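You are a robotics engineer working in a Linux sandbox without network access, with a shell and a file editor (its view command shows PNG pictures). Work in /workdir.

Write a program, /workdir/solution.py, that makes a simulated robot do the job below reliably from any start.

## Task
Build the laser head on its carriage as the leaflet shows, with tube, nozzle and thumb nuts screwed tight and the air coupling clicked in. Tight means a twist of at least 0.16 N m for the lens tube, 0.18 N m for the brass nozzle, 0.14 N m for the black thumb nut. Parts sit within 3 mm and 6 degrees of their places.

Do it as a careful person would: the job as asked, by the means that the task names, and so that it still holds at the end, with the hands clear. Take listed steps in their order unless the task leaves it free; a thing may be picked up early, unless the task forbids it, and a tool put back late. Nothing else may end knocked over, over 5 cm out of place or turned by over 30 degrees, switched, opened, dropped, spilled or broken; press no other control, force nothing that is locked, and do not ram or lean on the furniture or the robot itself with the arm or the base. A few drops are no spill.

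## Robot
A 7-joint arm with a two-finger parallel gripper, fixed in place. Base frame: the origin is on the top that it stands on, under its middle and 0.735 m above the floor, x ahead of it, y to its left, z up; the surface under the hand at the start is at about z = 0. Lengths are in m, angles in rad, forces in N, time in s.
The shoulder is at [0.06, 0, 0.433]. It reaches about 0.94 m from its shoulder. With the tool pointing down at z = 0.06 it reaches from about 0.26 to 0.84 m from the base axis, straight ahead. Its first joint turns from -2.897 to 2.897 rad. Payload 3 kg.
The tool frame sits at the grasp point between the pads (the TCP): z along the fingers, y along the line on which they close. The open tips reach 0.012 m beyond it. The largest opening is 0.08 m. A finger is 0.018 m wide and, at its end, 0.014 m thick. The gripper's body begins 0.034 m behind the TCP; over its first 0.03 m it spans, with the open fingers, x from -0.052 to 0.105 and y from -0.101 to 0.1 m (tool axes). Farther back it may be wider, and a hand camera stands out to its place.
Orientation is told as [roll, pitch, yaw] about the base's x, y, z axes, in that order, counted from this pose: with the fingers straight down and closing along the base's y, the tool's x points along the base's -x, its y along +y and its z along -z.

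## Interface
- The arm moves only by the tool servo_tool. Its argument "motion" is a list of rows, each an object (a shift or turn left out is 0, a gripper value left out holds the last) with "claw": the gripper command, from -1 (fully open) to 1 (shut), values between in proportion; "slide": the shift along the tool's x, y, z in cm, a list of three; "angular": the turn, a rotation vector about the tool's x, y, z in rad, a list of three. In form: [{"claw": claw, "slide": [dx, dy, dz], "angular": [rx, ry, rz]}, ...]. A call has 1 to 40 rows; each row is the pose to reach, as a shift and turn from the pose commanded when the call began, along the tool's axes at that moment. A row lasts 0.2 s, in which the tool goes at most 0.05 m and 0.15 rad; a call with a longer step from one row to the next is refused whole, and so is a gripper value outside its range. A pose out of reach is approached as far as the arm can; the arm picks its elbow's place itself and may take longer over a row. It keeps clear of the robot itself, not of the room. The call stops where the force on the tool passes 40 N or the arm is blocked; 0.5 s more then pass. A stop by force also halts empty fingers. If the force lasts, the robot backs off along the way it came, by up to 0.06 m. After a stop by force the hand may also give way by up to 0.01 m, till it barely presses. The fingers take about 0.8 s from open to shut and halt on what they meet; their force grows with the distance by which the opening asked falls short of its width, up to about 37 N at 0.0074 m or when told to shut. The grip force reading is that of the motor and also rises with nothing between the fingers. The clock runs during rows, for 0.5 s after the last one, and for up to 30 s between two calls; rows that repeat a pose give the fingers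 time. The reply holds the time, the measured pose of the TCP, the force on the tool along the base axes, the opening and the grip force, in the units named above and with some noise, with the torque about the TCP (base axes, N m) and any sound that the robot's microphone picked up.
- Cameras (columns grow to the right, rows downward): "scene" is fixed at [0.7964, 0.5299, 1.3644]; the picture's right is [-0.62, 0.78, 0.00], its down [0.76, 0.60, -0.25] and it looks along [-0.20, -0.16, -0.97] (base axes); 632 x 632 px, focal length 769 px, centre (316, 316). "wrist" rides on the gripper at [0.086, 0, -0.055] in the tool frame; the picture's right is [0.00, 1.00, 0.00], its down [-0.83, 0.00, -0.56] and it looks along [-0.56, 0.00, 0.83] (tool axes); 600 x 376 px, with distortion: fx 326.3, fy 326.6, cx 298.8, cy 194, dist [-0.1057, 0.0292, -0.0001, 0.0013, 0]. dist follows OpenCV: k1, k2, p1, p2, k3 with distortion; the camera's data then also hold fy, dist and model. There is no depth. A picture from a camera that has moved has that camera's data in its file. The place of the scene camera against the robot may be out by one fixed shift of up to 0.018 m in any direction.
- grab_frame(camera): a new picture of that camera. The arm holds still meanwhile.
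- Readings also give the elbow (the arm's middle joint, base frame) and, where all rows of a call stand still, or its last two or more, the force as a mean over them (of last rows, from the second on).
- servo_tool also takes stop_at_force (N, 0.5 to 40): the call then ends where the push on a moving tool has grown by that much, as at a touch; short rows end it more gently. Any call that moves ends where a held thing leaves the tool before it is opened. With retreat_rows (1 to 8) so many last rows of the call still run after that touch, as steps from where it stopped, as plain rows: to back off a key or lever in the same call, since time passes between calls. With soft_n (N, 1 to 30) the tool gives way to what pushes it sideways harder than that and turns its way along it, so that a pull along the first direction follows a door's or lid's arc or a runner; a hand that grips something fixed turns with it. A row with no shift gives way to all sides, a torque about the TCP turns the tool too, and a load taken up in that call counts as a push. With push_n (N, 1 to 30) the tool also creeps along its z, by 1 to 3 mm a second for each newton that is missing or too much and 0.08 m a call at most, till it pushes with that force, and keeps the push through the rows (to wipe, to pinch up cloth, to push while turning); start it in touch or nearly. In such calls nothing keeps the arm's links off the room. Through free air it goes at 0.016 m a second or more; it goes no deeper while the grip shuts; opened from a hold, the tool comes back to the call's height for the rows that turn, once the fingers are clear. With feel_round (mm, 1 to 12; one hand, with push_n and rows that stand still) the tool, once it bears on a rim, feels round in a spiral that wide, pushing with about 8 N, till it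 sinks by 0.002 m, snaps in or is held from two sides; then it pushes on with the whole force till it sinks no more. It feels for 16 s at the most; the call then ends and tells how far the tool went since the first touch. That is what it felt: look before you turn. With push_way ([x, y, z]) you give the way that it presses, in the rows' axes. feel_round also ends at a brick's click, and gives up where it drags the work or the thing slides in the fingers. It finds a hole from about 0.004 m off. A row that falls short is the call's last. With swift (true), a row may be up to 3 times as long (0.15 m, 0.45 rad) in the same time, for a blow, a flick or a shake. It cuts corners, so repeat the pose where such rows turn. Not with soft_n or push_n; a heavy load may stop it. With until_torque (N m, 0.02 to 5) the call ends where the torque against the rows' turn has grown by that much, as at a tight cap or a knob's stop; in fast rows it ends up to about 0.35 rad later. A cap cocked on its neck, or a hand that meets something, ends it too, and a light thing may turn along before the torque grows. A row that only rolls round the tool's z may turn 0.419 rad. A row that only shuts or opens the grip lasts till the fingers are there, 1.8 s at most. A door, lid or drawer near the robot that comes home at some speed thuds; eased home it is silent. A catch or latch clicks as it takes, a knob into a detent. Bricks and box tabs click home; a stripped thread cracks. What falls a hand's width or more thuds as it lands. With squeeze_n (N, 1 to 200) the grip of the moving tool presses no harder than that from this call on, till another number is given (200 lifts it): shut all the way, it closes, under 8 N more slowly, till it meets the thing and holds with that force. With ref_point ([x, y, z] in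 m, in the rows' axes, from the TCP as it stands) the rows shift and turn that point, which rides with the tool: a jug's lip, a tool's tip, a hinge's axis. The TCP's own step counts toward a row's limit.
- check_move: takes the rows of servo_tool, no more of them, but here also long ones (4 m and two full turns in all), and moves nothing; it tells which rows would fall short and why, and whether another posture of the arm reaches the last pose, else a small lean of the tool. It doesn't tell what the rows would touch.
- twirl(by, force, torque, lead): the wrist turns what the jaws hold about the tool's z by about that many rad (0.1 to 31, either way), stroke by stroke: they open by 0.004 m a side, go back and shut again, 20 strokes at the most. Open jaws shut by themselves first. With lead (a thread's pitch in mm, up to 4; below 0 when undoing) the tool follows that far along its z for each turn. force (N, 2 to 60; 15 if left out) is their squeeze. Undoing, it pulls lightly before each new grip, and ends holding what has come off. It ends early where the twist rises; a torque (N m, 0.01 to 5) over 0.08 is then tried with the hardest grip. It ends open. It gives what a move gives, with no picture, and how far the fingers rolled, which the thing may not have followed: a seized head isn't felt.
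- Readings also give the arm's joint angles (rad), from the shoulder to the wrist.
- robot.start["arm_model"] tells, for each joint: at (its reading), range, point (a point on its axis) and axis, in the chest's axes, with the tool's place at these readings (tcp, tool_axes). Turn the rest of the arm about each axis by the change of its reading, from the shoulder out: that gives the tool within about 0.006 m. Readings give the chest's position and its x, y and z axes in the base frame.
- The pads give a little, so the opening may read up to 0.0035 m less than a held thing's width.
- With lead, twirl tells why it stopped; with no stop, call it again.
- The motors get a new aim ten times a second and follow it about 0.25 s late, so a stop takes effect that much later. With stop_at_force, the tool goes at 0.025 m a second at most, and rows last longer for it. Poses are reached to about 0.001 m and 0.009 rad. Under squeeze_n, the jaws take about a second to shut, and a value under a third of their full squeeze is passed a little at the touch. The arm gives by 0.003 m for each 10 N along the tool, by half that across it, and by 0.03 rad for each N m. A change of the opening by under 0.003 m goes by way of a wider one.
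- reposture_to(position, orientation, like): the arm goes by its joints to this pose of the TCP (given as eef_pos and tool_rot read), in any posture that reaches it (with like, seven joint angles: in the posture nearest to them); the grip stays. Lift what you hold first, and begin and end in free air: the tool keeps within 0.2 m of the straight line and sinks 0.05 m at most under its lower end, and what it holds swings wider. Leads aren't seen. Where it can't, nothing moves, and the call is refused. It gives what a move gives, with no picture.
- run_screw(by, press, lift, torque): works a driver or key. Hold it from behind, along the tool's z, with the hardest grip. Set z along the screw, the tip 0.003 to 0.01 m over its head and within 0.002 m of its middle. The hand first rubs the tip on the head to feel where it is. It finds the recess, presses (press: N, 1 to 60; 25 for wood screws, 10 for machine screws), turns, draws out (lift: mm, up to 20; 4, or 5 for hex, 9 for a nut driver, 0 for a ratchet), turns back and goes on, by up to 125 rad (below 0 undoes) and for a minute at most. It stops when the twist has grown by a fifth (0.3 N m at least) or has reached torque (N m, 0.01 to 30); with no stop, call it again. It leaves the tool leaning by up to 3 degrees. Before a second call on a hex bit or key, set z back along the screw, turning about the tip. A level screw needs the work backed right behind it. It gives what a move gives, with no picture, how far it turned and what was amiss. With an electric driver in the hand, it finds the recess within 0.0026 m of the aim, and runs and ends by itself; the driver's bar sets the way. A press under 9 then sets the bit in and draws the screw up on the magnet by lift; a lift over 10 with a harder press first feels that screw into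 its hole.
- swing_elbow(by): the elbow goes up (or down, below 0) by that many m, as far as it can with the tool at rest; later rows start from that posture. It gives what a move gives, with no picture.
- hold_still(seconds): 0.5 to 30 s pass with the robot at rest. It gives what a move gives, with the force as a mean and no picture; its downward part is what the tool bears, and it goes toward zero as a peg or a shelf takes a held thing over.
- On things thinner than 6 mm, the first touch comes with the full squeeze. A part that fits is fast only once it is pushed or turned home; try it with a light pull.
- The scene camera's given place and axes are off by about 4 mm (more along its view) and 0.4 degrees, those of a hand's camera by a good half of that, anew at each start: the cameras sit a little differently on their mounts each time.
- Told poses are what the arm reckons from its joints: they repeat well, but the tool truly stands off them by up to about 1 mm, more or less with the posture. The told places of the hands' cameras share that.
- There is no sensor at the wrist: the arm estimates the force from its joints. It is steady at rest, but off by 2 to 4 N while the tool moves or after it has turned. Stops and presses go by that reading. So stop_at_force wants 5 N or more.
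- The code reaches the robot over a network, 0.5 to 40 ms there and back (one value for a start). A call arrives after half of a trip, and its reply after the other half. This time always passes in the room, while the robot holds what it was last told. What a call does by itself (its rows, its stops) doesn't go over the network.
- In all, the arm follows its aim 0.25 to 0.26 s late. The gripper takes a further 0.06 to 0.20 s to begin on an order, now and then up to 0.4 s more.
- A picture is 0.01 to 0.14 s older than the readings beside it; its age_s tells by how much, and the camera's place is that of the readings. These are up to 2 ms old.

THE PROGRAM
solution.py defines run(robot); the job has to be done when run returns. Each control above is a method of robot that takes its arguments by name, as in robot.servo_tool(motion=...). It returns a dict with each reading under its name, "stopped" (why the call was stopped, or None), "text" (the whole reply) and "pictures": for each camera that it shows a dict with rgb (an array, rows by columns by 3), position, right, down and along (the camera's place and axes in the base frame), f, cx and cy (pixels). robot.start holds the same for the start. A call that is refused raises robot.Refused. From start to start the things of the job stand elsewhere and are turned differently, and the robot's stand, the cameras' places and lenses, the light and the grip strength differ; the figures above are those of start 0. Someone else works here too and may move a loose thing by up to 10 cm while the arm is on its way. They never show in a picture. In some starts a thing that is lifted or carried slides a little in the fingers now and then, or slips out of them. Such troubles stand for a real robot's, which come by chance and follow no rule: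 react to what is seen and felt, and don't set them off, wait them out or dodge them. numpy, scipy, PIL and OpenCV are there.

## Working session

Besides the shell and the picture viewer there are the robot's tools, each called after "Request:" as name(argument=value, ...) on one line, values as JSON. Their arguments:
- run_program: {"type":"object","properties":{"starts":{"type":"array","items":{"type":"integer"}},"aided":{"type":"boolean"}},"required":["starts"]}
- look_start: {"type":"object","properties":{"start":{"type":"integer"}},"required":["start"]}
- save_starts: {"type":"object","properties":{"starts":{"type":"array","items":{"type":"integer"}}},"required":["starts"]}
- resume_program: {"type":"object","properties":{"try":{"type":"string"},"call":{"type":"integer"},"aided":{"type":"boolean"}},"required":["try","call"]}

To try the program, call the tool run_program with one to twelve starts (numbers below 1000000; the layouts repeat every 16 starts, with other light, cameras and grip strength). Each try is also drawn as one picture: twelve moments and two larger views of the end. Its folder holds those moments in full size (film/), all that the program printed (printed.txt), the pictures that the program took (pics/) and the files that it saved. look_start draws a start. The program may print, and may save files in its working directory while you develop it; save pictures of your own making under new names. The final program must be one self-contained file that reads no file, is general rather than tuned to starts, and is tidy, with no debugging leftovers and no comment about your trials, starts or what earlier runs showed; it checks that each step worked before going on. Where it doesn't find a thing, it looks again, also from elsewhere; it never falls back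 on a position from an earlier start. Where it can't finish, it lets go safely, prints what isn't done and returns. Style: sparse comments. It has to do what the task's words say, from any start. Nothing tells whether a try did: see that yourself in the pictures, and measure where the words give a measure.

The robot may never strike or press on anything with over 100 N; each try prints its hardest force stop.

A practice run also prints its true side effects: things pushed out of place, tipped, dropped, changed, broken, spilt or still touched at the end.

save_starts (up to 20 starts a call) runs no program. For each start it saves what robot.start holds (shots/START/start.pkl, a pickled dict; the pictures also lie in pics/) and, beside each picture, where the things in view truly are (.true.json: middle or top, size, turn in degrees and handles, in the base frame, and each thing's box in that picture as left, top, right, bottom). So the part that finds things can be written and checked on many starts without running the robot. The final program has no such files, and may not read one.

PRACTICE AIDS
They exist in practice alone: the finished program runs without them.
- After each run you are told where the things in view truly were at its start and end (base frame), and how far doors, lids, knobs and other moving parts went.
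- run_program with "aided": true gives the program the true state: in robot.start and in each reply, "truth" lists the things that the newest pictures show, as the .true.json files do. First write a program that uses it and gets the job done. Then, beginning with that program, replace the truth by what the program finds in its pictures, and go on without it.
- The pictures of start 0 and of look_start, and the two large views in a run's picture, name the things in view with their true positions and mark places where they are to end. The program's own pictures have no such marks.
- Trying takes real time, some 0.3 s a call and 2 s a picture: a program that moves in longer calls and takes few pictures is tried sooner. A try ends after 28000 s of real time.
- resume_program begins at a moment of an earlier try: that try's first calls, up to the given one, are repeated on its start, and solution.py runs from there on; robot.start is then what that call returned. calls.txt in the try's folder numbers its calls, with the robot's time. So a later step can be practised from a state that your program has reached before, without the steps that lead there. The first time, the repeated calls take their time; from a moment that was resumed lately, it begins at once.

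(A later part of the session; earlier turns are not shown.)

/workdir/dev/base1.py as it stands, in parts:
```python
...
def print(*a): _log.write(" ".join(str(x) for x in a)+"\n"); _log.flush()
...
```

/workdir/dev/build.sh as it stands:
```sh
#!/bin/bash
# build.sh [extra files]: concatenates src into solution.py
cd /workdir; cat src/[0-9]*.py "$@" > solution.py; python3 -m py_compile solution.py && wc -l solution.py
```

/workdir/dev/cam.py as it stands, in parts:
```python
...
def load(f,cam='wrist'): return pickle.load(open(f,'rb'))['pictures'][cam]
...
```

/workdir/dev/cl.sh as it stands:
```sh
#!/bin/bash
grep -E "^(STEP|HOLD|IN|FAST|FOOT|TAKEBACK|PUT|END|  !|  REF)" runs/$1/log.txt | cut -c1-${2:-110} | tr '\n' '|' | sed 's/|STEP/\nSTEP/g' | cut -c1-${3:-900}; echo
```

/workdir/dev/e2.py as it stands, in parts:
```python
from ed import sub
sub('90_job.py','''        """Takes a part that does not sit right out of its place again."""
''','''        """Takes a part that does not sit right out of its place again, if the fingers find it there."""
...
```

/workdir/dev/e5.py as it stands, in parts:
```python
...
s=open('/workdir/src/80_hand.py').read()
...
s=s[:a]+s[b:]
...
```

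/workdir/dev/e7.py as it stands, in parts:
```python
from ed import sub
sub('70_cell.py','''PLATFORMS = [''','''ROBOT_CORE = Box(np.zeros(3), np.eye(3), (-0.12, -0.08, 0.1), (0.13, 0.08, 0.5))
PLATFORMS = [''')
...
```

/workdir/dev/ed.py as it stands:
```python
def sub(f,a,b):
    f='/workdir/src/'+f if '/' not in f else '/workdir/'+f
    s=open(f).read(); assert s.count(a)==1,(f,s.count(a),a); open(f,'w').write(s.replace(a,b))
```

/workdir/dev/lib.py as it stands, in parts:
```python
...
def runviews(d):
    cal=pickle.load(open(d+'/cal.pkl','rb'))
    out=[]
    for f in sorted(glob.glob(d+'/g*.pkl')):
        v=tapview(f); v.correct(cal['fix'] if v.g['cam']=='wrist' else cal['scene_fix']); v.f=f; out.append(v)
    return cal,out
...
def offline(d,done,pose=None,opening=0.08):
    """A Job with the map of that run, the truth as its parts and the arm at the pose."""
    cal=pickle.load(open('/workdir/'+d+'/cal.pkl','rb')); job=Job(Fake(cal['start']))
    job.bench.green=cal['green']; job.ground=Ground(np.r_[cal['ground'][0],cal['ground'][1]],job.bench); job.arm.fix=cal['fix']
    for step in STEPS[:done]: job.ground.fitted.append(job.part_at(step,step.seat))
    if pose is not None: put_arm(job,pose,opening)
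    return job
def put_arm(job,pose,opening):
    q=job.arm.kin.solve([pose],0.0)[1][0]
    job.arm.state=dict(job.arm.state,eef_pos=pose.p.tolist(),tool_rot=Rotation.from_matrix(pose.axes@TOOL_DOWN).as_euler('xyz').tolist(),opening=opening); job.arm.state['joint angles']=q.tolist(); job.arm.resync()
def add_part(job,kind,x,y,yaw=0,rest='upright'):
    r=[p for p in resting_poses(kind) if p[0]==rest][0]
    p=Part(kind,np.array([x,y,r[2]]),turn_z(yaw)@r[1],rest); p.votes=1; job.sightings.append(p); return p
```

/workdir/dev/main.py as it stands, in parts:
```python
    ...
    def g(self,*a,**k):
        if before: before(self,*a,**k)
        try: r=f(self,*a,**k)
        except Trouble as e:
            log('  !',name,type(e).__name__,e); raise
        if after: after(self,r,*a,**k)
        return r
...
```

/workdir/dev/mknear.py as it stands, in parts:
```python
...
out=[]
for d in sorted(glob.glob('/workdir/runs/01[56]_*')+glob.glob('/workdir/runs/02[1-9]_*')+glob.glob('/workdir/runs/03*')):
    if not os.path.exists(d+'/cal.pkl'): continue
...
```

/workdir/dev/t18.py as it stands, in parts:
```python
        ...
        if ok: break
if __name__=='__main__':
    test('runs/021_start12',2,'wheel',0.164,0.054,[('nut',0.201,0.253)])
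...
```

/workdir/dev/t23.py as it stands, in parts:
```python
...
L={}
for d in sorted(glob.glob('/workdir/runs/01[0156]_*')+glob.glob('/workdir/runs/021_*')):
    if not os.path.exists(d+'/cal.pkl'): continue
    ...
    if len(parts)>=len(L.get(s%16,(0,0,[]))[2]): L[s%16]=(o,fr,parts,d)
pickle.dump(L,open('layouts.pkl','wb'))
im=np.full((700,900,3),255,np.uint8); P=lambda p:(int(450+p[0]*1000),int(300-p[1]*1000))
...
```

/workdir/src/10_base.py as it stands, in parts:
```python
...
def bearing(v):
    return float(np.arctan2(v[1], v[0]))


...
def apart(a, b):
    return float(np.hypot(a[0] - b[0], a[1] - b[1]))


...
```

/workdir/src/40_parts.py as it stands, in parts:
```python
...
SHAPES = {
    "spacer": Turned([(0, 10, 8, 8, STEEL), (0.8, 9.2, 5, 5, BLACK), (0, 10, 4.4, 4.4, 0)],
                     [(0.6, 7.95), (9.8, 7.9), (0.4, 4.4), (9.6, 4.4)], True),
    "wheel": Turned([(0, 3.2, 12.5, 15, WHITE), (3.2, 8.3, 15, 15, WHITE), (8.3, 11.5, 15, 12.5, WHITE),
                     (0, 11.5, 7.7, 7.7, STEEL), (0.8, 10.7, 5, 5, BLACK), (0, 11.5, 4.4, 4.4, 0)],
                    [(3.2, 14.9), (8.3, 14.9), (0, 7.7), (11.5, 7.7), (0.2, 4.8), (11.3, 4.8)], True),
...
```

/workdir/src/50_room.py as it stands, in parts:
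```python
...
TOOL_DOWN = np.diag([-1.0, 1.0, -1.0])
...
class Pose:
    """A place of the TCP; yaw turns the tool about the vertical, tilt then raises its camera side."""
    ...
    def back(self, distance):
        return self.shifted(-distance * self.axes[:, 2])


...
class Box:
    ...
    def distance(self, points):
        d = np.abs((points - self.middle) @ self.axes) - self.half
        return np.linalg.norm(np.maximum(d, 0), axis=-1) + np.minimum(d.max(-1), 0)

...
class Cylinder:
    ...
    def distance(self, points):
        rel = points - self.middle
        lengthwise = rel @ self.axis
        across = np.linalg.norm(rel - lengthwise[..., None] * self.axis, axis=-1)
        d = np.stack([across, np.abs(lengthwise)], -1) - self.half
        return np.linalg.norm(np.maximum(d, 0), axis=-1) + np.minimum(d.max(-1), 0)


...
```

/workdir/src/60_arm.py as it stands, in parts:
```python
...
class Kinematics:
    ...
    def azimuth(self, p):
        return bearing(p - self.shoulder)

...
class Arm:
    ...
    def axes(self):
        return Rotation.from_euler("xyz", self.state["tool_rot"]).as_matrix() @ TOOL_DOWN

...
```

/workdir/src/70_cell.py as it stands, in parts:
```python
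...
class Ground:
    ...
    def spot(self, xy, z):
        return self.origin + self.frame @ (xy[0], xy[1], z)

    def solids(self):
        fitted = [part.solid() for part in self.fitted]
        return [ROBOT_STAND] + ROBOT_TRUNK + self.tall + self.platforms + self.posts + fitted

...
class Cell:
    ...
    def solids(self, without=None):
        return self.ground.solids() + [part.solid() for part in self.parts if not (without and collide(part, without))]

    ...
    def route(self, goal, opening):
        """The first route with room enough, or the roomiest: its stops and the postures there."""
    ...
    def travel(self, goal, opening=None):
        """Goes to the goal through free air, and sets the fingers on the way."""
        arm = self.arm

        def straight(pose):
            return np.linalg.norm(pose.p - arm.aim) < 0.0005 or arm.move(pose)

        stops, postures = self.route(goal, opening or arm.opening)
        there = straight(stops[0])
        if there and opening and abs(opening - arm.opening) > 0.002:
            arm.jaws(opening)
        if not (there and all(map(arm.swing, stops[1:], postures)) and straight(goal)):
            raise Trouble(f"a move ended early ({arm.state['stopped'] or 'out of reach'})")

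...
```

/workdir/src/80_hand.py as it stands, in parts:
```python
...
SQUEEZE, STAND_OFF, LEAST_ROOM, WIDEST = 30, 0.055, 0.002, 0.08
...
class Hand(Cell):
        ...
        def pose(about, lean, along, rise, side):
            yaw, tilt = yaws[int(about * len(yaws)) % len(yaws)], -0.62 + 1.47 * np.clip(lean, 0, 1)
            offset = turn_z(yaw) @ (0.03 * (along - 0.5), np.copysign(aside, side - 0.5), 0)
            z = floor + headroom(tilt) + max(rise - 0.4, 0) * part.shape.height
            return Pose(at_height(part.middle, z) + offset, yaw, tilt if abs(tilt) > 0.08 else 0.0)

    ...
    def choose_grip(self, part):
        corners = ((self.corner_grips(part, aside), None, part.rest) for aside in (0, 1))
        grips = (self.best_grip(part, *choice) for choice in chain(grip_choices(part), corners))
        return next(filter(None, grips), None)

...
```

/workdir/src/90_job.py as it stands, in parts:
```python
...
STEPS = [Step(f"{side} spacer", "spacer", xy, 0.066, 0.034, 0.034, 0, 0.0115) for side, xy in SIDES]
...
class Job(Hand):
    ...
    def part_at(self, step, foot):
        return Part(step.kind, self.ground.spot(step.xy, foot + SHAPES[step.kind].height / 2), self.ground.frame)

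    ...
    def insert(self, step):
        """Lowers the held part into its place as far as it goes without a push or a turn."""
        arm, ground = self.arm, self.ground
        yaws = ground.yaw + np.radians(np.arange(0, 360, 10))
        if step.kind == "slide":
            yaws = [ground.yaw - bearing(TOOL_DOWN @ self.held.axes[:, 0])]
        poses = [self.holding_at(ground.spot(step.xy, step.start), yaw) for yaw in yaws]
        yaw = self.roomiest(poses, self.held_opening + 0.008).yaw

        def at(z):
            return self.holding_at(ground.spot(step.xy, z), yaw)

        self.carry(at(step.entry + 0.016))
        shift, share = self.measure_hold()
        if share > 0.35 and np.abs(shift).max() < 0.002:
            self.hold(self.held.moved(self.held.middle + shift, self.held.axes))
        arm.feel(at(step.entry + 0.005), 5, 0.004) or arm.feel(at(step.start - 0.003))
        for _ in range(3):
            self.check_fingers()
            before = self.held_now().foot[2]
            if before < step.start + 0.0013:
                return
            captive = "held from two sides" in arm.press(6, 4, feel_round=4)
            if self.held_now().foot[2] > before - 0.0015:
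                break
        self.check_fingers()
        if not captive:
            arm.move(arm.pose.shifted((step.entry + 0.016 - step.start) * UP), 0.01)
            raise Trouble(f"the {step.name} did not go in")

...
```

View /workdir/v/a.png

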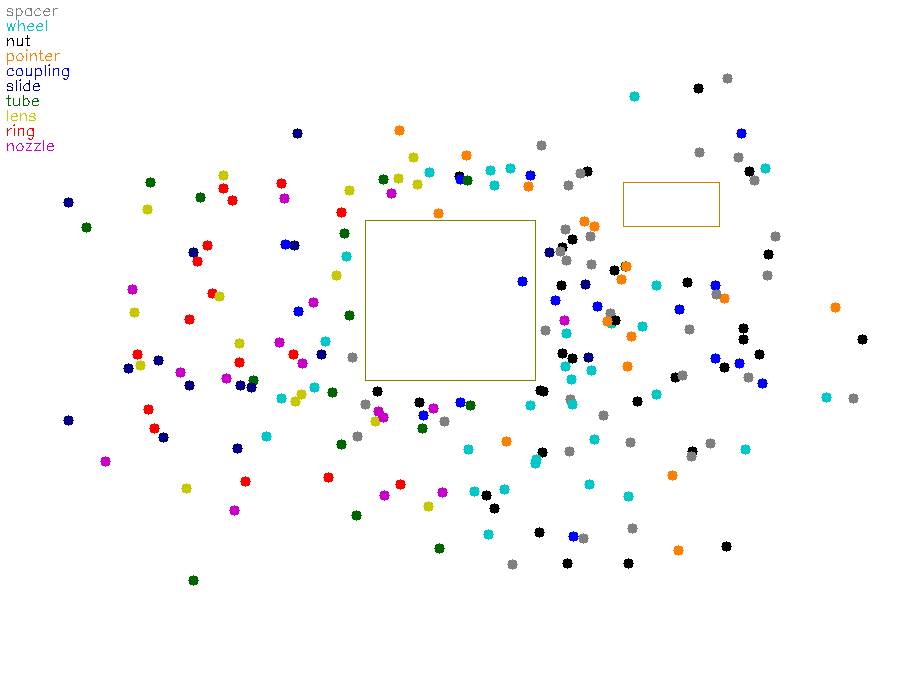

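```bash
cd /workdir/dev && cat > mc.py <<'E'
from lib import *
from multiprocessing import Pool
L=pickle.load(open('layouts.pkl','rb'))
pool={}
for o,fr,parts,d in L.values():
    for k,c,t in parts: pool.setdefault(k,[]).append((c-o)@fr)
DONE={s.kind:i for i,s in reversed(list(enumerate(STEPS)))}
dirs=[d[9:] for d in sorted(glob.glob('/workdir/runs/01[56]_*')+glob.glob('/workdir/runs/021_*')) if os.path.exists(d+'/cal.pkl')]
dirs=list({int(d.split('start')[1])%16:d for d in dirs}.values())
def one(seed):
    cv2.setNumThreads(1); r=np.random.default_rng(seed); d=dirs[seed%len(dirs)]; job=offline(d,0); g=job.ground; out=[]
    for st in STEPS:
        while True:
            c=pool[st.kind][r.integers(len(pool[st.kind]))]+r.normal(size=3)*0.04; p=g.spot(c,0.005); R=SHAPES[st.kind].radius
            if 0.16<np.hypot(*p[:2])<0.905 and min(s.distance(p) for s in job.solids())>R+0.001 and all(apart(p,q.middle)>0.035 for q in job.sightings): break
        add_part(job,st.kind,p[0],p[1],r.uniform(0,6.28))
    parts=list(job.sightings)
    for st,p in zip(STEPS,parts):
        put_arm(job,Pose(g.spot(st.xy,0.13),job.arm.kin.azimuth(g.origin)),0.02); job.failed=[]; t=time.time(); res='noroute'
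        for k in range(15):
            gr=job.choose_grip(p)
            if not gr: res='none'; break
            try: job.route(gr.pose.back(STAND_OFF),gr.opening); res='ok'; break
            except Trouble: job.failed+=2*[gr.pose]
        if res!='ok':
            keep=job.sightings; job.sightings=[p]; job.failed=[]; res+=' alone:%s'%bool(job.choose_grip(p)); job.sightings=keep
        out.append((res,k,st.kind,d[5:],p.middle[:2].round(3),((p.middle-g.origin)@g.frame)[:2].round(3),round(float(np.hypot(*p.middle[:2])),3),None if not gr else round(gr.pose.tilt,2),round(time.time()-t,1),seed))
        job.sightings.remove(p); g.fitted.append(job.part_at(st,st.seat))
    return out
if __name__=='__main__':
    with Pool(2) as P: R=sum(P.map(one,range(int(sys.argv[1]),int(sys.argv[2])),1),[])
    print(len(R),'tilted',sum(bool(r[7]) for r in R),'slow',sum(r[8]>3 for r in R),'retries',sum(r[1]>0 for r in R))
    for r in R:
        if r[0]!='ok': print(*r)
E
export OMP_NUM_THREADS=1; time timeout 560 python mc.py 0 80
```

```text
1040 tilted 163 slow 39 retries 0
none alone:False 0 tube 015_start10 [0.39  0.794] [-0.264  0.075] 0.885 None 11.2 1
none alone:False 0 nut 016_start20 [0.107 0.175] [0.373 0.009] 0.205 None 8.3 6
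none alone:False 0 nut 021_start25 [0.111 0.168] [ 0.282 -0.105] 0.201 None 9.1 9
none alone:True 0 lens 021_start21 [0.103 0.201] [-0.267 -0.112] 0.226 None 4.5 14
none alone:False 0 nozzle 015_start10 [0.315 0.844] [-0.315 -0.   ] 0.901 None 6.3 17
none alone:False 0 spacer 021_start2 [0.076 0.157] [0.365 0.08 ] 0.174 None 10.1 19
none alone:False 0 slide 021_start2 [0.575 0.67 ] [-0.35   0.069] 0.883 None 8.6 19
none alone:False 0 slide 016_start17 [0.132 0.14 ] [-0.339 -0.073] 0.192 None 7.5 20
none alone:False 0 nozzle 021_start25 [0.539 0.715] [-0.407 -0.189] 0.895 None 4.7 25
none alone:False 0 nut 021_start31 [0.161 0.013] [0.368 0.224] 0.162 None 12.1 29
none alone:False 0 slide 015_start10 [0.169 0.852] [-0.322 -0.146] 0.869 None 7.2 33
none alone:True 0 lens 015_start10 [0.285 0.808] [-0.278 -0.03 ] 0.856 None 7.8 33
none alone:False 0 nozzle 015_start10 [0.253 0.832] [-0.302 -0.062] 0.87 None 6.5 33
none alone:False 0 wheel 016_start20 [0.159 0.072] [0.322 0.112] 0.174 None 15.4 38
none alone:False 0 slide 021_start25 [0.547 0.702] [-0.404 -0.174] 0.89 None 7.6 41
none alone:False 0 slide 021_start21 [0.097 0.2  ] [-0.273 -0.113] 0.223 None 10.8 46
none alone:False 0 lens 021_start2 [0.484 0.743] [-0.337 -0.047] 0.886 None 9.4 51
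none alone:False 0 spacer 021_start19 [ 0.115 -0.287] [0.245 0.257] 0.31 None 12.1 53
none alone:False 0 slide 016_start23 [0.211 0.875] [-0.446 -0.104] 0.9 None 7.2 55
none alone:False 0 slide 016_start29 [ 0.786 -0.447] [-0.394 -0.151] 0.904 None 6.4 59
none alone:False 0 spacer 016_start30 [0.377 0.04 ] [0.154 0.096] 0.379 None 15.2 60
none alone:False 0 coupling 016_start30 [ 0.217 -0.068] [0.314 0.204] 0.227 None 14.5 60
none alone:False 0 slide 021_start21 [0.078 0.214] [-0.292 -0.1  ] 0.228 None 7.7 62
none alone:False 0 nozzle 015_start10 [0.212 0.835] [-0.305 -0.104] 0.861 None 5.5 65
none alone:False 0 spacer 021_start12 [0.253 0.022] [0.226 0.163] 0.254 None 12.4 66
none alone:False 0 slide 021_start27 [0.668 0.58 ] [-0.4   -0.103] 0.884 None 7.0 74
real	7m0.577s
user	13m34.969s
sys	0m19.098s
```

```bash
cd /workdir/dev && cat > e8.py <<'E'
from ed import sub
sub('70_cell.py','''        stops, postures = self.route(goal, opening or arm.opening)
        there = straight(stops[0])
        if there and opening''','''        for _ in range(3):
            stops, postures = self.route(goal, opening or arm.opening)
            there = straight(stops[0])
            if there or arm.state["stopped"]:
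                break
        if there and opening''')
sub('90_job.py','''            yaws = [ground.yaw - bearing(TOOL_DOWN @ self.held.axes[:, 0])]
''','''            yaws = [ground.yaw - bearing(TOOL_DOWN @ self.held.axes[:, 0])]
        elif step.torque:
            # With the wrist wound back, the first stroke catches the thread before the fingers let go.
            yaws = arm.kin.azimuth(ground.spot(step.xy, 0)) + arm.kin.middle + np.radians(np.arange(90, 131, 10))
''')
E
python e8.py; cd ..; dev/build.sh dev/dbg.py dev/main.py; python - <<'E'
import pickle
c=pickle.load(open('/workdir/runs/021_start25/cal.pkl','rb')); print(c['start']['arm_model']['range'])
E
```

```text
1958 solution.py
[[-2.86234, 2.86234], [-1.72788, 1.72788], [-2.86234, 2.86234], [0.10472, 3.03687], [-2.86234, 2.86234], [-0.57596, 3.12414], [-3.64774, 2.07694]]
```

Request:
run_program(starts=[12,31,41,37], aided=true)

```text
start 12: the program ran to its end; ended at 223 s after 94 calls; force stops 0; side effects: head wheel is still touched; picture: runs/022_start12/film.png
truly, at the start (base frame, m): blue mirror slide middle [0.677, 0.273, 0.018], turned -9.0 degrees; red dot pointer middle [0.401, 0.072, 0.017], turned 113.0 degrees; mounted lens middle [0.592, 0.161, 0.008], turned -19.0 degrees; red seal ring middle [0.721, 0.131, 0.004], turned -68.0 degrees; steel spacer middle [0.576, 0.243, 0.005], turned -168.0 degrees; white guide wheel middle [0.164, 0.054, 0.006], turned 85.0 degrees; steel spacer middle [0.563, 0.29, 0.005], turned 179.0 degrees; white guide wheel middle [0.398, 0.291, 0.006], turned 72.0 degrees; air coupling middle [0.249, 0.195, 0.015], turned 87.0 degrees; lens tube middle [0.462, 0.066, 0.018], turned 100.0 degrees; brass nozzle middle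 [0.364, 0.206, 0.021], turned 102.0 degrees; black thumb nut middle [0.204, 0.253, 0.007], turned -6.0 degrees; black thumb nut middle [0.366, 0.133, 0.007], turned -17.0 degrees; leaflet middle [0.477, -0.091, 0.133], turned 174.0 degrees
truly, at the end (base frame, m): blue mirror slide middle [0.677, 0.273, 0.018], turned -9.0 degrees; red dot pointer middle [0.401, 0.072, 0.017], turned 113.0 degrees; mounted lens middle [0.592, 0.161, 0.008], turned -19.0 degrees; red seal ring middle [0.721, 0.131, 0.004], turned -68.0 degrees; white guide wheel middle [0.17, 0.074, 0.082], turned 87.0 degrees; steel spacer middle [0.442, 0.22, 0.039], turned 177.0 degrees; white guide wheel middle [0.518, 0.22, 0.05], turned 57.0 degrees; air coupling middle [0.249, 0.195, 0.015], turned 87.0 degrees; lens tube middle [0.462, 0.066, 0.018], turned 100.0 degrees; brass nozzle middle [0.364, 0.206, 0.021], turned 102.0 degrees; black thumb nut middle [0.204, 0.253, 0.007], turned -6.0 degrees; black thumb nut middle [0.366, 0.133, 0.007], turned -17.0 degrees; drilled block middle [0.26, 0.09, 0.008], turned 180.0 degrees; leaflet middle [0.477, -0.092, 0.133], turned 174.0 degrees
Stopped: there is no clear way. Not fitted: right wheel, left thumb nut, right thumb nut, air coupling, pointer, mirror slide, lens tube, lens, seal ring, nozzle.

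start 31: the program ran to its end; ended at 1056 s after 319 calls; force stops 1, the hardest at 40 N; side effects: none; picture: runs/022_start31/film.png
truly, at the start (base frame, m): blue mirror slide middle [0.738, 0.323, 0.018], turned 88.0 degrees; red dot pointer middle [0.513, 0.093, 0.017], turned -69.0 degrees; mounted lens middle [0.581, 0.116, 0.008], turned -64.0 degrees; red seal ring middle [0.747, 0.138, 0.004], turned 96.0 degrees; white guide wheel middle [0.384, 0.376, 0.006], turned 95.0 degrees; steel spacer middle [0.399, 0.111, 0.005], turned -56.0 degrees; white guide wheel middle [0.413, 0.304, 0.006], turned -129.0 degrees; air coupling middle [0.457, 0.219, 0.023], turned 104.0 degrees; lens tube middle [0.622, 0.453, 0.018], turned -65.0 degrees; brass nozzle middle [0.6, 0.349, 0.021], turned -71.0 degrees; black thumb nut middle [0.439, 0.47, 0.007], turned -140.0 degrees; black thumb nut middle [0.492, 0.433, 0.007], turned -174.0 degrees; drilled block middle [0.31, 0.14, 0.008], turned 180.0 degrees; leaflet middle [0.454, -0.056, 0.133], turned 179.0 degrees
truly, at the end (base frame, m): blue mirror slide middle [0.574, 0.21, 0.06], turned -180.0 degrees; red dot pointer middle [0.486, 0.197, 0.059], turned -71.0 degrees; white guide wheel middle [0.492, 0.27, 0.05], turned 39.0 degrees; white guide wheel middle [0.568, 0.27, 0.05], turned 160.0 degrees; air coupling middle [0.486, 0.223, 0.065], turned 110.0 degrees; lens tube middle [0.53, 0.21, 0.078], turned -13.0 degrees; brass nozzle middle [0.53, 0.21, 0.11], turned 105.0 degrees; black thumb nut middle [0.492, 0.27, 0.062], turned -47.0 degrees; black thumb nut middle [0.568, 0.27, 0.062], turned -137.0 degrees; leaflet middle [0.454, -0.056, 0.133], turned 179.0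 degrees; drilled block middle [0.31, 0.14, 0.008], turned 180.0 degrees

start 41: the program ran to its end; ended at 170 s after 62 calls; force stops 0; side effects: head spacer is still touched; picture: runs/022_start41/film.png
truly, at the start (base frame, m): blue mirror slide middle [0.49, 0.593, 0.018], turned -31.0 degrees; red dot pointer middle [0.454, 0.241, 0.017], turned -132.0 degrees; mounted lens middle [0.599, 0.526, 0.008], turned -92.0 degrees; red seal ring middle [0.585, 0.33, 0.004], turned -11.0 degrees; steel spacer middle [0.2, 0.101, 0.005], turned -36.0 degrees; white guide wheel middle [0.278, 0.234, 0.006], turned -121.0 degrees; steel spacer middle [0.345, -0.06, 0.005], turned 142.0 degrees; white guide wheel middle [0.212, 0.388, 0.006], turned -57.0 degrees; air coupling middle [0.54, 0.37, 0.015], turned -45.0 degrees; lens tube middle [0.359, 0.472, 0.018], turned 125.0 degrees; brass nozzle middle [0.444, 0.442, 0.021], turned 9.0 degrees; black thumb nut middle [0.115, 0.396, 0.007], turned -115.0 degrees; black thumb nut middle [0.333, 0.387, 0.007], turned -147.0 degrees; leaflet middle [0.552, 0.088, 0.133], turned -135.0 degrees; drilled block middle [0.297, 0.071, 0.008], turned -135.0 degrees
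truly, at the end (base frame, m): blue mirror slide middle [0.49, 0.593, 0.018], turned -31.0 degrees; red dot pointer middle [0.454, 0.241, 0.017], turned -132.0 degrees; mounted lens middle [0.599, 0.526, 0.008], turned -92.0 degrees; red seal ring middle [0.585, 0.33, 0.004], turned -11.0 degrees; steel spacer middle [0.388, 0.345, 0.039], turned -21.0 degrees; white guide wheel middle [0.278, 0.234, 0.006], turned -121.0 degrees; steel spacer middle [0.345, -0.061, 0.229], turned 142.0 degrees; white guide wheel middle [0.212, 0.388, 0.006], turned -57.0 degrees; air coupling middle [0.54, 0.37, 0.015], turned -45.0 degrees; lens tube middle [0.359, 0.472, 0.018], turned 125.0 degrees; brass nozzle middle [0.444, 0.442, 0.021], turned 9.0 degrees; black thumb nut middle [0.115, 0.396, 0.007], turned -115.0 degrees; black thumb nut middle [0.333, 0.387, 0.007], turned -147.0 degrees; drilled block middle [0.297, 0.071, 0.008], turned -135.0 degrees; leaflet middle [0.552, 0.088, 0.133], turned -135.0 degrees
Stopped: there is no clear way. Not fitted: right spacer, left wheel, right wheel, left thumb nut, right thumb nut, air coupling, pointer, mirror slide, lens tube, lens, seal ring, nozzle.

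start 37: the program ran to its end; ended at 956 s after 291 calls; force stops 0; side effects: none; picture: runs/022_start37/film.png
truly, at the start (base frame, m): blue mirror slide middle [0.469, 0.36, 0.018], turned 21.0 degrees; red dot pointer middle [0.547, 0.246, 0.017], turned -35.0 degrees; mounted lens middle [0.348, 0.107, 0.008], turned 3.0 degrees; red seal ring middle [0.117, 0.352, 0.004], turned 106.0 degrees; steel spacer middle [0.462, 0.467, 0.005], turned -132.0 degrees; white guide wheel middle [0.746, 0.215, 0.006], turned -83.0 degrees; steel spacer middle [0.523, 0.197, 0.005], turned 78.0 degrees; white guide wheel middle [0.665, 0.163, 0.006], turned 45.0 degrees; air coupling middle [0.635, 0.327, 0.015], turned -23.0 degrees; lens tube middle [0.252, 0.221, 0.018], turned 87.0 degrees; brass nozzle middle [0.353, 0.205, 0.021], turned -41.0 degrees; black thumb nut middle [0.534, 0.342, 0.007], turned -117.0 degrees; black thumb nut middle [0.688, 0.358, 0.007], turned 144.0 degrees; drilled block middle [0.59, 0.41, 0.008], turned 0.0 degrees; leaflet middle [0.36, 0.602, 0.133], turned -1.0 degrees
truly, at the end (base frame, m): blue mirror slide middle [0.326, 0.34, 0.06], turned 0.0 degrees; red dot pointer middle [0.414, 0.353, 0.059], turned -61.0 degrees; white guide wheel middle [0.408, 0.28, 0.05], turned -66.0 degrees; white guide wheel middle [0.332, 0.28, 0.05], turned 72.0 degrees; air coupling middle [0.414, 0.327, 0.065], turned -10.0 degrees; lens tube middle [0.37, 0.34, 0.078], turned -78.0 degrees; brass nozzle middle [0.37, 0.34, 0.11], turned 32.0 degrees; black thumb nut middle [0.332, 0.28, 0.062], turned 48.0 degrees; black thumb nut middle [0.408, 0.28, 0.062], turned -53.0 degrees; leaflet middle [0.36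, 0.602, 0.133], turned -1.0 degrees; drilled block middle [0.59, 0.41, 0.008], turned 0.0 degrees
```

```bash
cd /workdir; for s in 12 41; do echo == $s; tac runs/022_start$s/log.txt | sed '/TOOK/q' | tac | awk '!s[$0]++' | cut -c1-330 | head -14; done; for s in 31 37; do echo == $s; dev/cl.sh 022_start$s 90 420 | grep -E "!|TAKEBACK|PUT|False"; done; grep -m1 -B2 "passed its limit" runs/022_start31/log.txt | cut -c1-330; grep -h "twirl" runs/022_start3[17]/log.txt | sed -E 's/.*force.: ([0-9]+).*torque.: ([0-9.]{4}).*fingers rolled: ([0-9.]+).*strokes: ([0-9]+)(.*)/\1 \2 \3 \4 \5/' | cut -c1-50 | tr '\n' '|'
```

```text
== 12
TOOK wheel [0.1632 0.0533 0.0057] [ 3.2321  0.     10.6166] open 0.0283 [('wheel', [0.17, 0.074, 0.006], 0, 87.0), ('wheel', [0.518, 0.22, 0.05], 0, 57.0)]
PUT wheel -0.6144206395045434 upright
  ! travel Trouble there is no clear way
  ! put_down Trouble there is no clear way
PUT wheel -0.6109999999999999 upright
  ! install Trouble there is no clear way
  #94 servo 40 {'stop_at_force': 10} 223.3 [0.173, 0.0732, 0.0924] [0.0, -0.611, 2.831] F [-0.5, -0.1, -1.8] o 0.0283 21.9 q [0.4, 0.3, 3.0, 0.8, 0.4, -3.3] ["out of reach, approached as far as the arm can: row 17 (row 17: the arm would meet the robot's body; short by 0.004 m and 0.0 rad)"]
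END cpu 85.588011774
== 41
TOOK spacer [ 0.3441 -0.0613  0.005 ] [-8.5087  0.      7.738 ] open 0.015 [('spacer', [0.388, 0.345, 0.039], 0, -21.0), ('spacer', [0.345, -0.06, 0.005], 0, 142.0)]
PUT spacer 0.82 upright
  ! travel Trouble there is no clear way
  ! put_down Trouble there is no clear way
PUT spacer 0.8200009976069773 upright
  ! install Trouble there is no clear way
  #60 servo 40 {'stop_at_force': 10} 168.1 [0.344, -0.0613, 0.2105] [0.001, 0.82, -2.304] F [2.1, 1.1, -1.7] o 0.015 30.0 q [-0.8, 1.5, 3.0, 1.8, 1.5, 0.4] 
  #61 servo 7 {'stop_at_force': 10} 170.0 [0.3443, -0.0611, 0.2399] [0.0, 0.822, -2.304] F [-3.6, 2.0, -0.4] o 0.015 30.2 q [-0.6, 1.1, 3.0, 1.6, 1.3, 0.5] 
END cpu 58.068471982
== 31
STEP right spacer call 29|  REFUSED reposture_to {'position': [0.24873054564085476, 0.10235125430656447, 0.123548822|  ! travel Trouble reposture_to was refused (it found no way there; nothing moved)|PUT spacer 0.5 upright|HOLD spacer [0. 1. 0.] 0.58 true [(array([ 0.8, -0.1,  0.2]), 0)]|IN right spacer [ -0.6  -0.3 -34.1] 0.034|FAST right spacer True|FOOT right spacer 0.6
STEP air coupling call 164|PUT coupling 0.0 upright|HOLD coupling [-0.7  0.1  0. ] 0.47 true [(array([-0.6, -1.2,  0.1]), 1)]|IN air coupling [ -0.2   0.2 -55.4] 0.055|FAST air coupling True|FOOT air coupling 0.7
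== 37
  #128 servo 5 {'stop_at_force': 5} 236.3 [0.5673, 0.2714, 0.0852] [-0.002, 0.0, -3.084] F [0.7, 0.0, -0.4] o 0.0232 27.1 q [0.7, 0.0, 2.1, -0.0, 0.4, -2.7] 
  #129 servo 9 {'stop_at_force': 5.0} 238.2 [0.5674, 0.2714, 0.0784] [-0.002, 0.0, -3.084] F [0.2, 0.4, -0.4] o 0.0232 27.5 q [0.7, 0.0, 2.0, -0.0, 0.4, -2.7] ["stopped in row 7: the force on the tool changed by as much as was asked; the commanded pose now lies on the row's line, as far along as the tool got"]
  #130 servo 4 {'push_n': 6, 'feel_round': 4} 239.3 [0.5684, 0.2706, 0.076] [0.0, 0.0, -3.086] F [0.6, 3.2, -3.6] o 0.0228 25.9 q [0.7, 0.0, 2.0, -0.0, 0.4, -2.7] ['stops so far: 1, the hardest at 40 N', 'stopped in row 3: the force on the tool passed its limit at 40 N (the readings are from after the stop); the commanded pose i
15 0.25 20.769 7 ']|28 0.22 15.708 6 ']|28 0.22 4.102 4 ', 'stopped: the twist at the wris|15 0.25 20.769 7 ']|28 0.25 15.708 6 ']|28 0.25 3.578 4 ', 'stopped: the twist at the wris|15 0.28 20.595 7 ']|28 0.28 4.538 4 ', 'stopped: the twist at the wris|15 0.32 20.595 7 ']|28 0.32 4.992 4 ', 'stopped: the twist at the wris|15 0.25 21.118 7 ']|28 0.25 16.057 6 ']|28 0.22 0.367 2 ', 'stopped: the twist at the wris|15 0.25 20.595 7 ']|28 0.25 15.708 6 ']|28 0.25 1.117 3 ', 'stopped: the twist at the wris|15 0.28 20.595 7 ']|28 0.28 4.538 4 ', 'stopped: the twist at the wris|15 0.32 20.595 7 ']|28 0.32 4.992 4 ', 'stopped: the twist at the wris|
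```

```bash
cd /workdir && for s in 12 41; do tac runs/022_start$s/log.txt | sed -n '/TOOK/,/STEP/p' | tac | grep -v "saw\|picture" | cut -c1-200 | tail -12; done; grep -B2 -A4 REFUSED runs/022_start31/log.txt | cut -c1-400
```

```text
  #82 servo 1  161.9 [0.5171, 0.2194, 0.122] [0.005, -0.002, 1.398] F [0.0, 1.9, -1.3] o 0.014 0.1 q [0.5, 0.0, 2.3, -0.0, 0.3, -0.9] 
  #83 servo 1  163.2 [0.5172, 0.2194, 0.1219] [0.005, -0.002, 1.398] F [-0.3, 1.8, -1.0] o 0.0797 0.0 q [0.5, 0.0, 2.3, -0.0, 0.3, -0.9] 
  #84 repos 0  166.9 [0.2044, 0.0748, 0.1254] [-0.002, -0.597, -2.669] F [1.0, 1.1, -0.1] o 0.0797 0.1 q [0.2, 0.0, 3.0, -0.0, 0.6, -3.1] 
  #85 servo 4  168.2 [0.2045, 0.0746, 0.0678] [-0.001, -0.598, -2.66] F [0.8, 1.4, 0.5] o 0.0797 0.0 q [0.5, 0.0, 2.9, -0.0, 0.4, -3.1] 
  grip wheel [0.1728 0.0735 0.0166] upright tw 129 tilt -0.61 open 0.080 then -0.61 upright
  #87 servo 4  183.7 [0.204, 0.0744, 0.0998] [-0.001, -0.597, -2.66] F [-0.1, 1.3, -0.3] o 0.0797 0.1 q [0.3, 0.0, 3.0, -0.0, 0.5, -3.1] 
  #88 repos 0  185.4 [0.2034, 0.0639, 0.1001] [-0.004, -0.613, 2.831] F [0.8, 1.4, -0.1] o 0.0797 0.2 q [0.3, 0.1, 3.0, 0.7, 0.5, -3.3] 
  #89 servo 4  186.7 [0.203, 0.0642, 0.0617] [-0.004, -0.613, 2.833] F [0.7, 0.8, -0.8] o 0.0797 0.1 q [0.5, 0.1, 2.9, 0.8, 0.4, -3.4] 
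  #91 servo 4  191.2 [0.195, 0.0662, 0.0489] [-0.004, -0.613, 2.833] F [0.9, 1.2, 0.3] o 0.0797 0.0 q [0.6, 0.2, 2.9, 0.9, 0.3, -3.4] 
  #92 servo 10 {'stop_at_force': 8} 193.7 [0.1732, 0.0735, 0.0171] [0.0, -0.612, 2.829] F [0.2, 0.3, -1.1] o 0.0797 0.1 q [0.8, 0.3, 2.9, 0.8, 0.1, -3.4] 
  #93 servo 1 {'squeeze_n': 30} 195.2 [0.1732, 0.0733, 0.0163] [0.0, -0.611, 2.831] F [0.1, -0.2, -1.2] o 0.0283 21.9 q [0.8, 0.3, 2.8, 0.8, 0.1, -3.4] 
TOOK wheel [0.1632 0.0533 0.0057] [ 3.2321  0.     10.6166] open 0.0283 [('wheel', [0.17, 0.074, 0.006], 0, 87.0), ('wheel', [0.518, 0.22, 0.05], 0, 57.0)]
  #51 repos 0  120.1 [0.328, 0.4228, 0.2973] [0.0, -0.619, 2.168] F [-1.9, 0.4, -3.0] o 0.0282 0.0 q [0.1, 0.2, 2.4, 1.0, 0.7, -2.1] 
  #52 repos 0  121.3 [0.3274, 0.4226, 0.2979] [-0.004, -0.623, 1.711] F [-2.6, 0.7, -1.8] o 0.0282 0.0 q [0.0, 0.3, 2.5, 1.3, 0.4, -1.9] 
  REFUSED reposture_to {'position': [0.31481727199458176, -0.07430269848319888, 0.23499585792478617], 'orientation': [-2.7755575615628914e-17, -0.6199999999999999, 0.4188790204786391], 'like': [0.6183
  ! travel Trouble reposture_to was refused (it found no way there; nothing moved)
  grip spacer [ 0.344  -0.0613  0.0163] upright tw -120 tilt 0.82 open 0.028 then 0.82 upright
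  #53 servo 4  123.5 [0.3276, 0.4221, 0.3347] [-0.003, -0.623, 1.714] F [-2.1, -0.6, -4.2] o 0.0282 0.0 q [-0.1, 0.3, 2.5, 1.2, 0.5, -1.7] 
  #54 repos 0  128.0 [0.3171, -0.0912, 0.3349] [0.002, 0.82, -2.306] F [2.8, 0.0, -1.4] o 0.0282 0.0 q [-1.0, 0.8, 3.0, 1.3, 1.7, 0.7] 
  #55 servo 12  130.9 [0.3177, -0.091, 0.054] [0.002, 0.822, -2.304] F [4.3, -0.8, -1.7] o 0.0282 0.1 q [-1.0, 2.3, 2.8, 2.1, 1.7, 0.1] 
  #57 servo 4  133.1 [0.3244, -0.0828, 0.0439] [0.001, 0.82, -2.304] F [1.7, 0.4, -1.5] o 0.0282 0.0 q [-1.1, 2.3, 2.7, 2.2, 1.7, 0.1] 
  #58 servo 10 {'stop_at_force': 8} 135.6 [0.3442, -0.061, 0.0166] [0.002, 0.82, -2.304] F [0.4, -1.3, -0.8] o 0.0282 0.0 q [-1.1, 2.4, 2.7, 2.3, 1.6, 0.1] 
  #59 servo 1 {'squeeze_n': 30} 136.7 [0.3441, -0.0611, 0.0165] [0.002, 0.82, -2.304] F [0.6, -1.2, -0.5] o 0.015 29.8 q [-1.1, 2.4, 2.7, 2.3, 1.6, 0.1] 
TOOK spacer [ 0.3441 -0.0613  0.005 ] [-8.5087  0.      7.738 ] open 0.015 [('spacer', [0.388, 0.345, 0.039], 0, -21.0), ('spacer', [0.345, -0.06, 0.005], 0, 142.0)]
  #30 servo 1  65.8 [0.5668, 0.2713, 0.1221] [0.0, -0.004, 2.094] F [1.3, -0.3, -2.1] o 0.0122 0.1 q [0.6, 0.0, 2.1, -0.1, 0.4, -1.6] 
  #31 servo 1  66.9 [0.5669, 0.2714, 0.1221] [0.0, -0.004, 2.094] F [0.8, 0.3, -2.2] o 0.0281 0.1 q [0.6, 0.0, 2.1, -0.1, 0.4, -1.6] 
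  REFUSED reposture_to {'position': [0.24873054564085476, 0.10235125430656447, 0.12354882291125045], 'orientation': [-1.1102230246251565e-16, 0.19999999999999996, 0.837758040957278], 'like': [-0.2199363422125368, 0.19626652749555806, 0.4402189017373624, 3.01687, -1.0643552832514735, 0.2268488774097369, 0.45174162824074565]} it found no way there; nothing moved
  ! travel Trouble reposture_to was refused (it found no way there; nothing moved)
  grip spacer [0.2414 0.0942 0.015 ] upright tw 117 tilt -0.20 open 0.022 then -0.20 upright
  #32 servo 1  69.2 [0.5669, 0.2714, 0.1221] [0.0, -0.004, 2.094] F [1.0, 0.9, -1.9] o 0.022 0.0 q [0.6, 0.0, 2.1, -0.1, 0.4, -1.6] 
  #33 repos 0  72.5 [0.2503, 0.088, 0.0988] [0.002, -0.199, 2.511] F [1.5, -0.5, -1.7] o 0.022 0.0 q [0.4, -0.5, 2.9, 1.7, 0.4, -3.5] 
```

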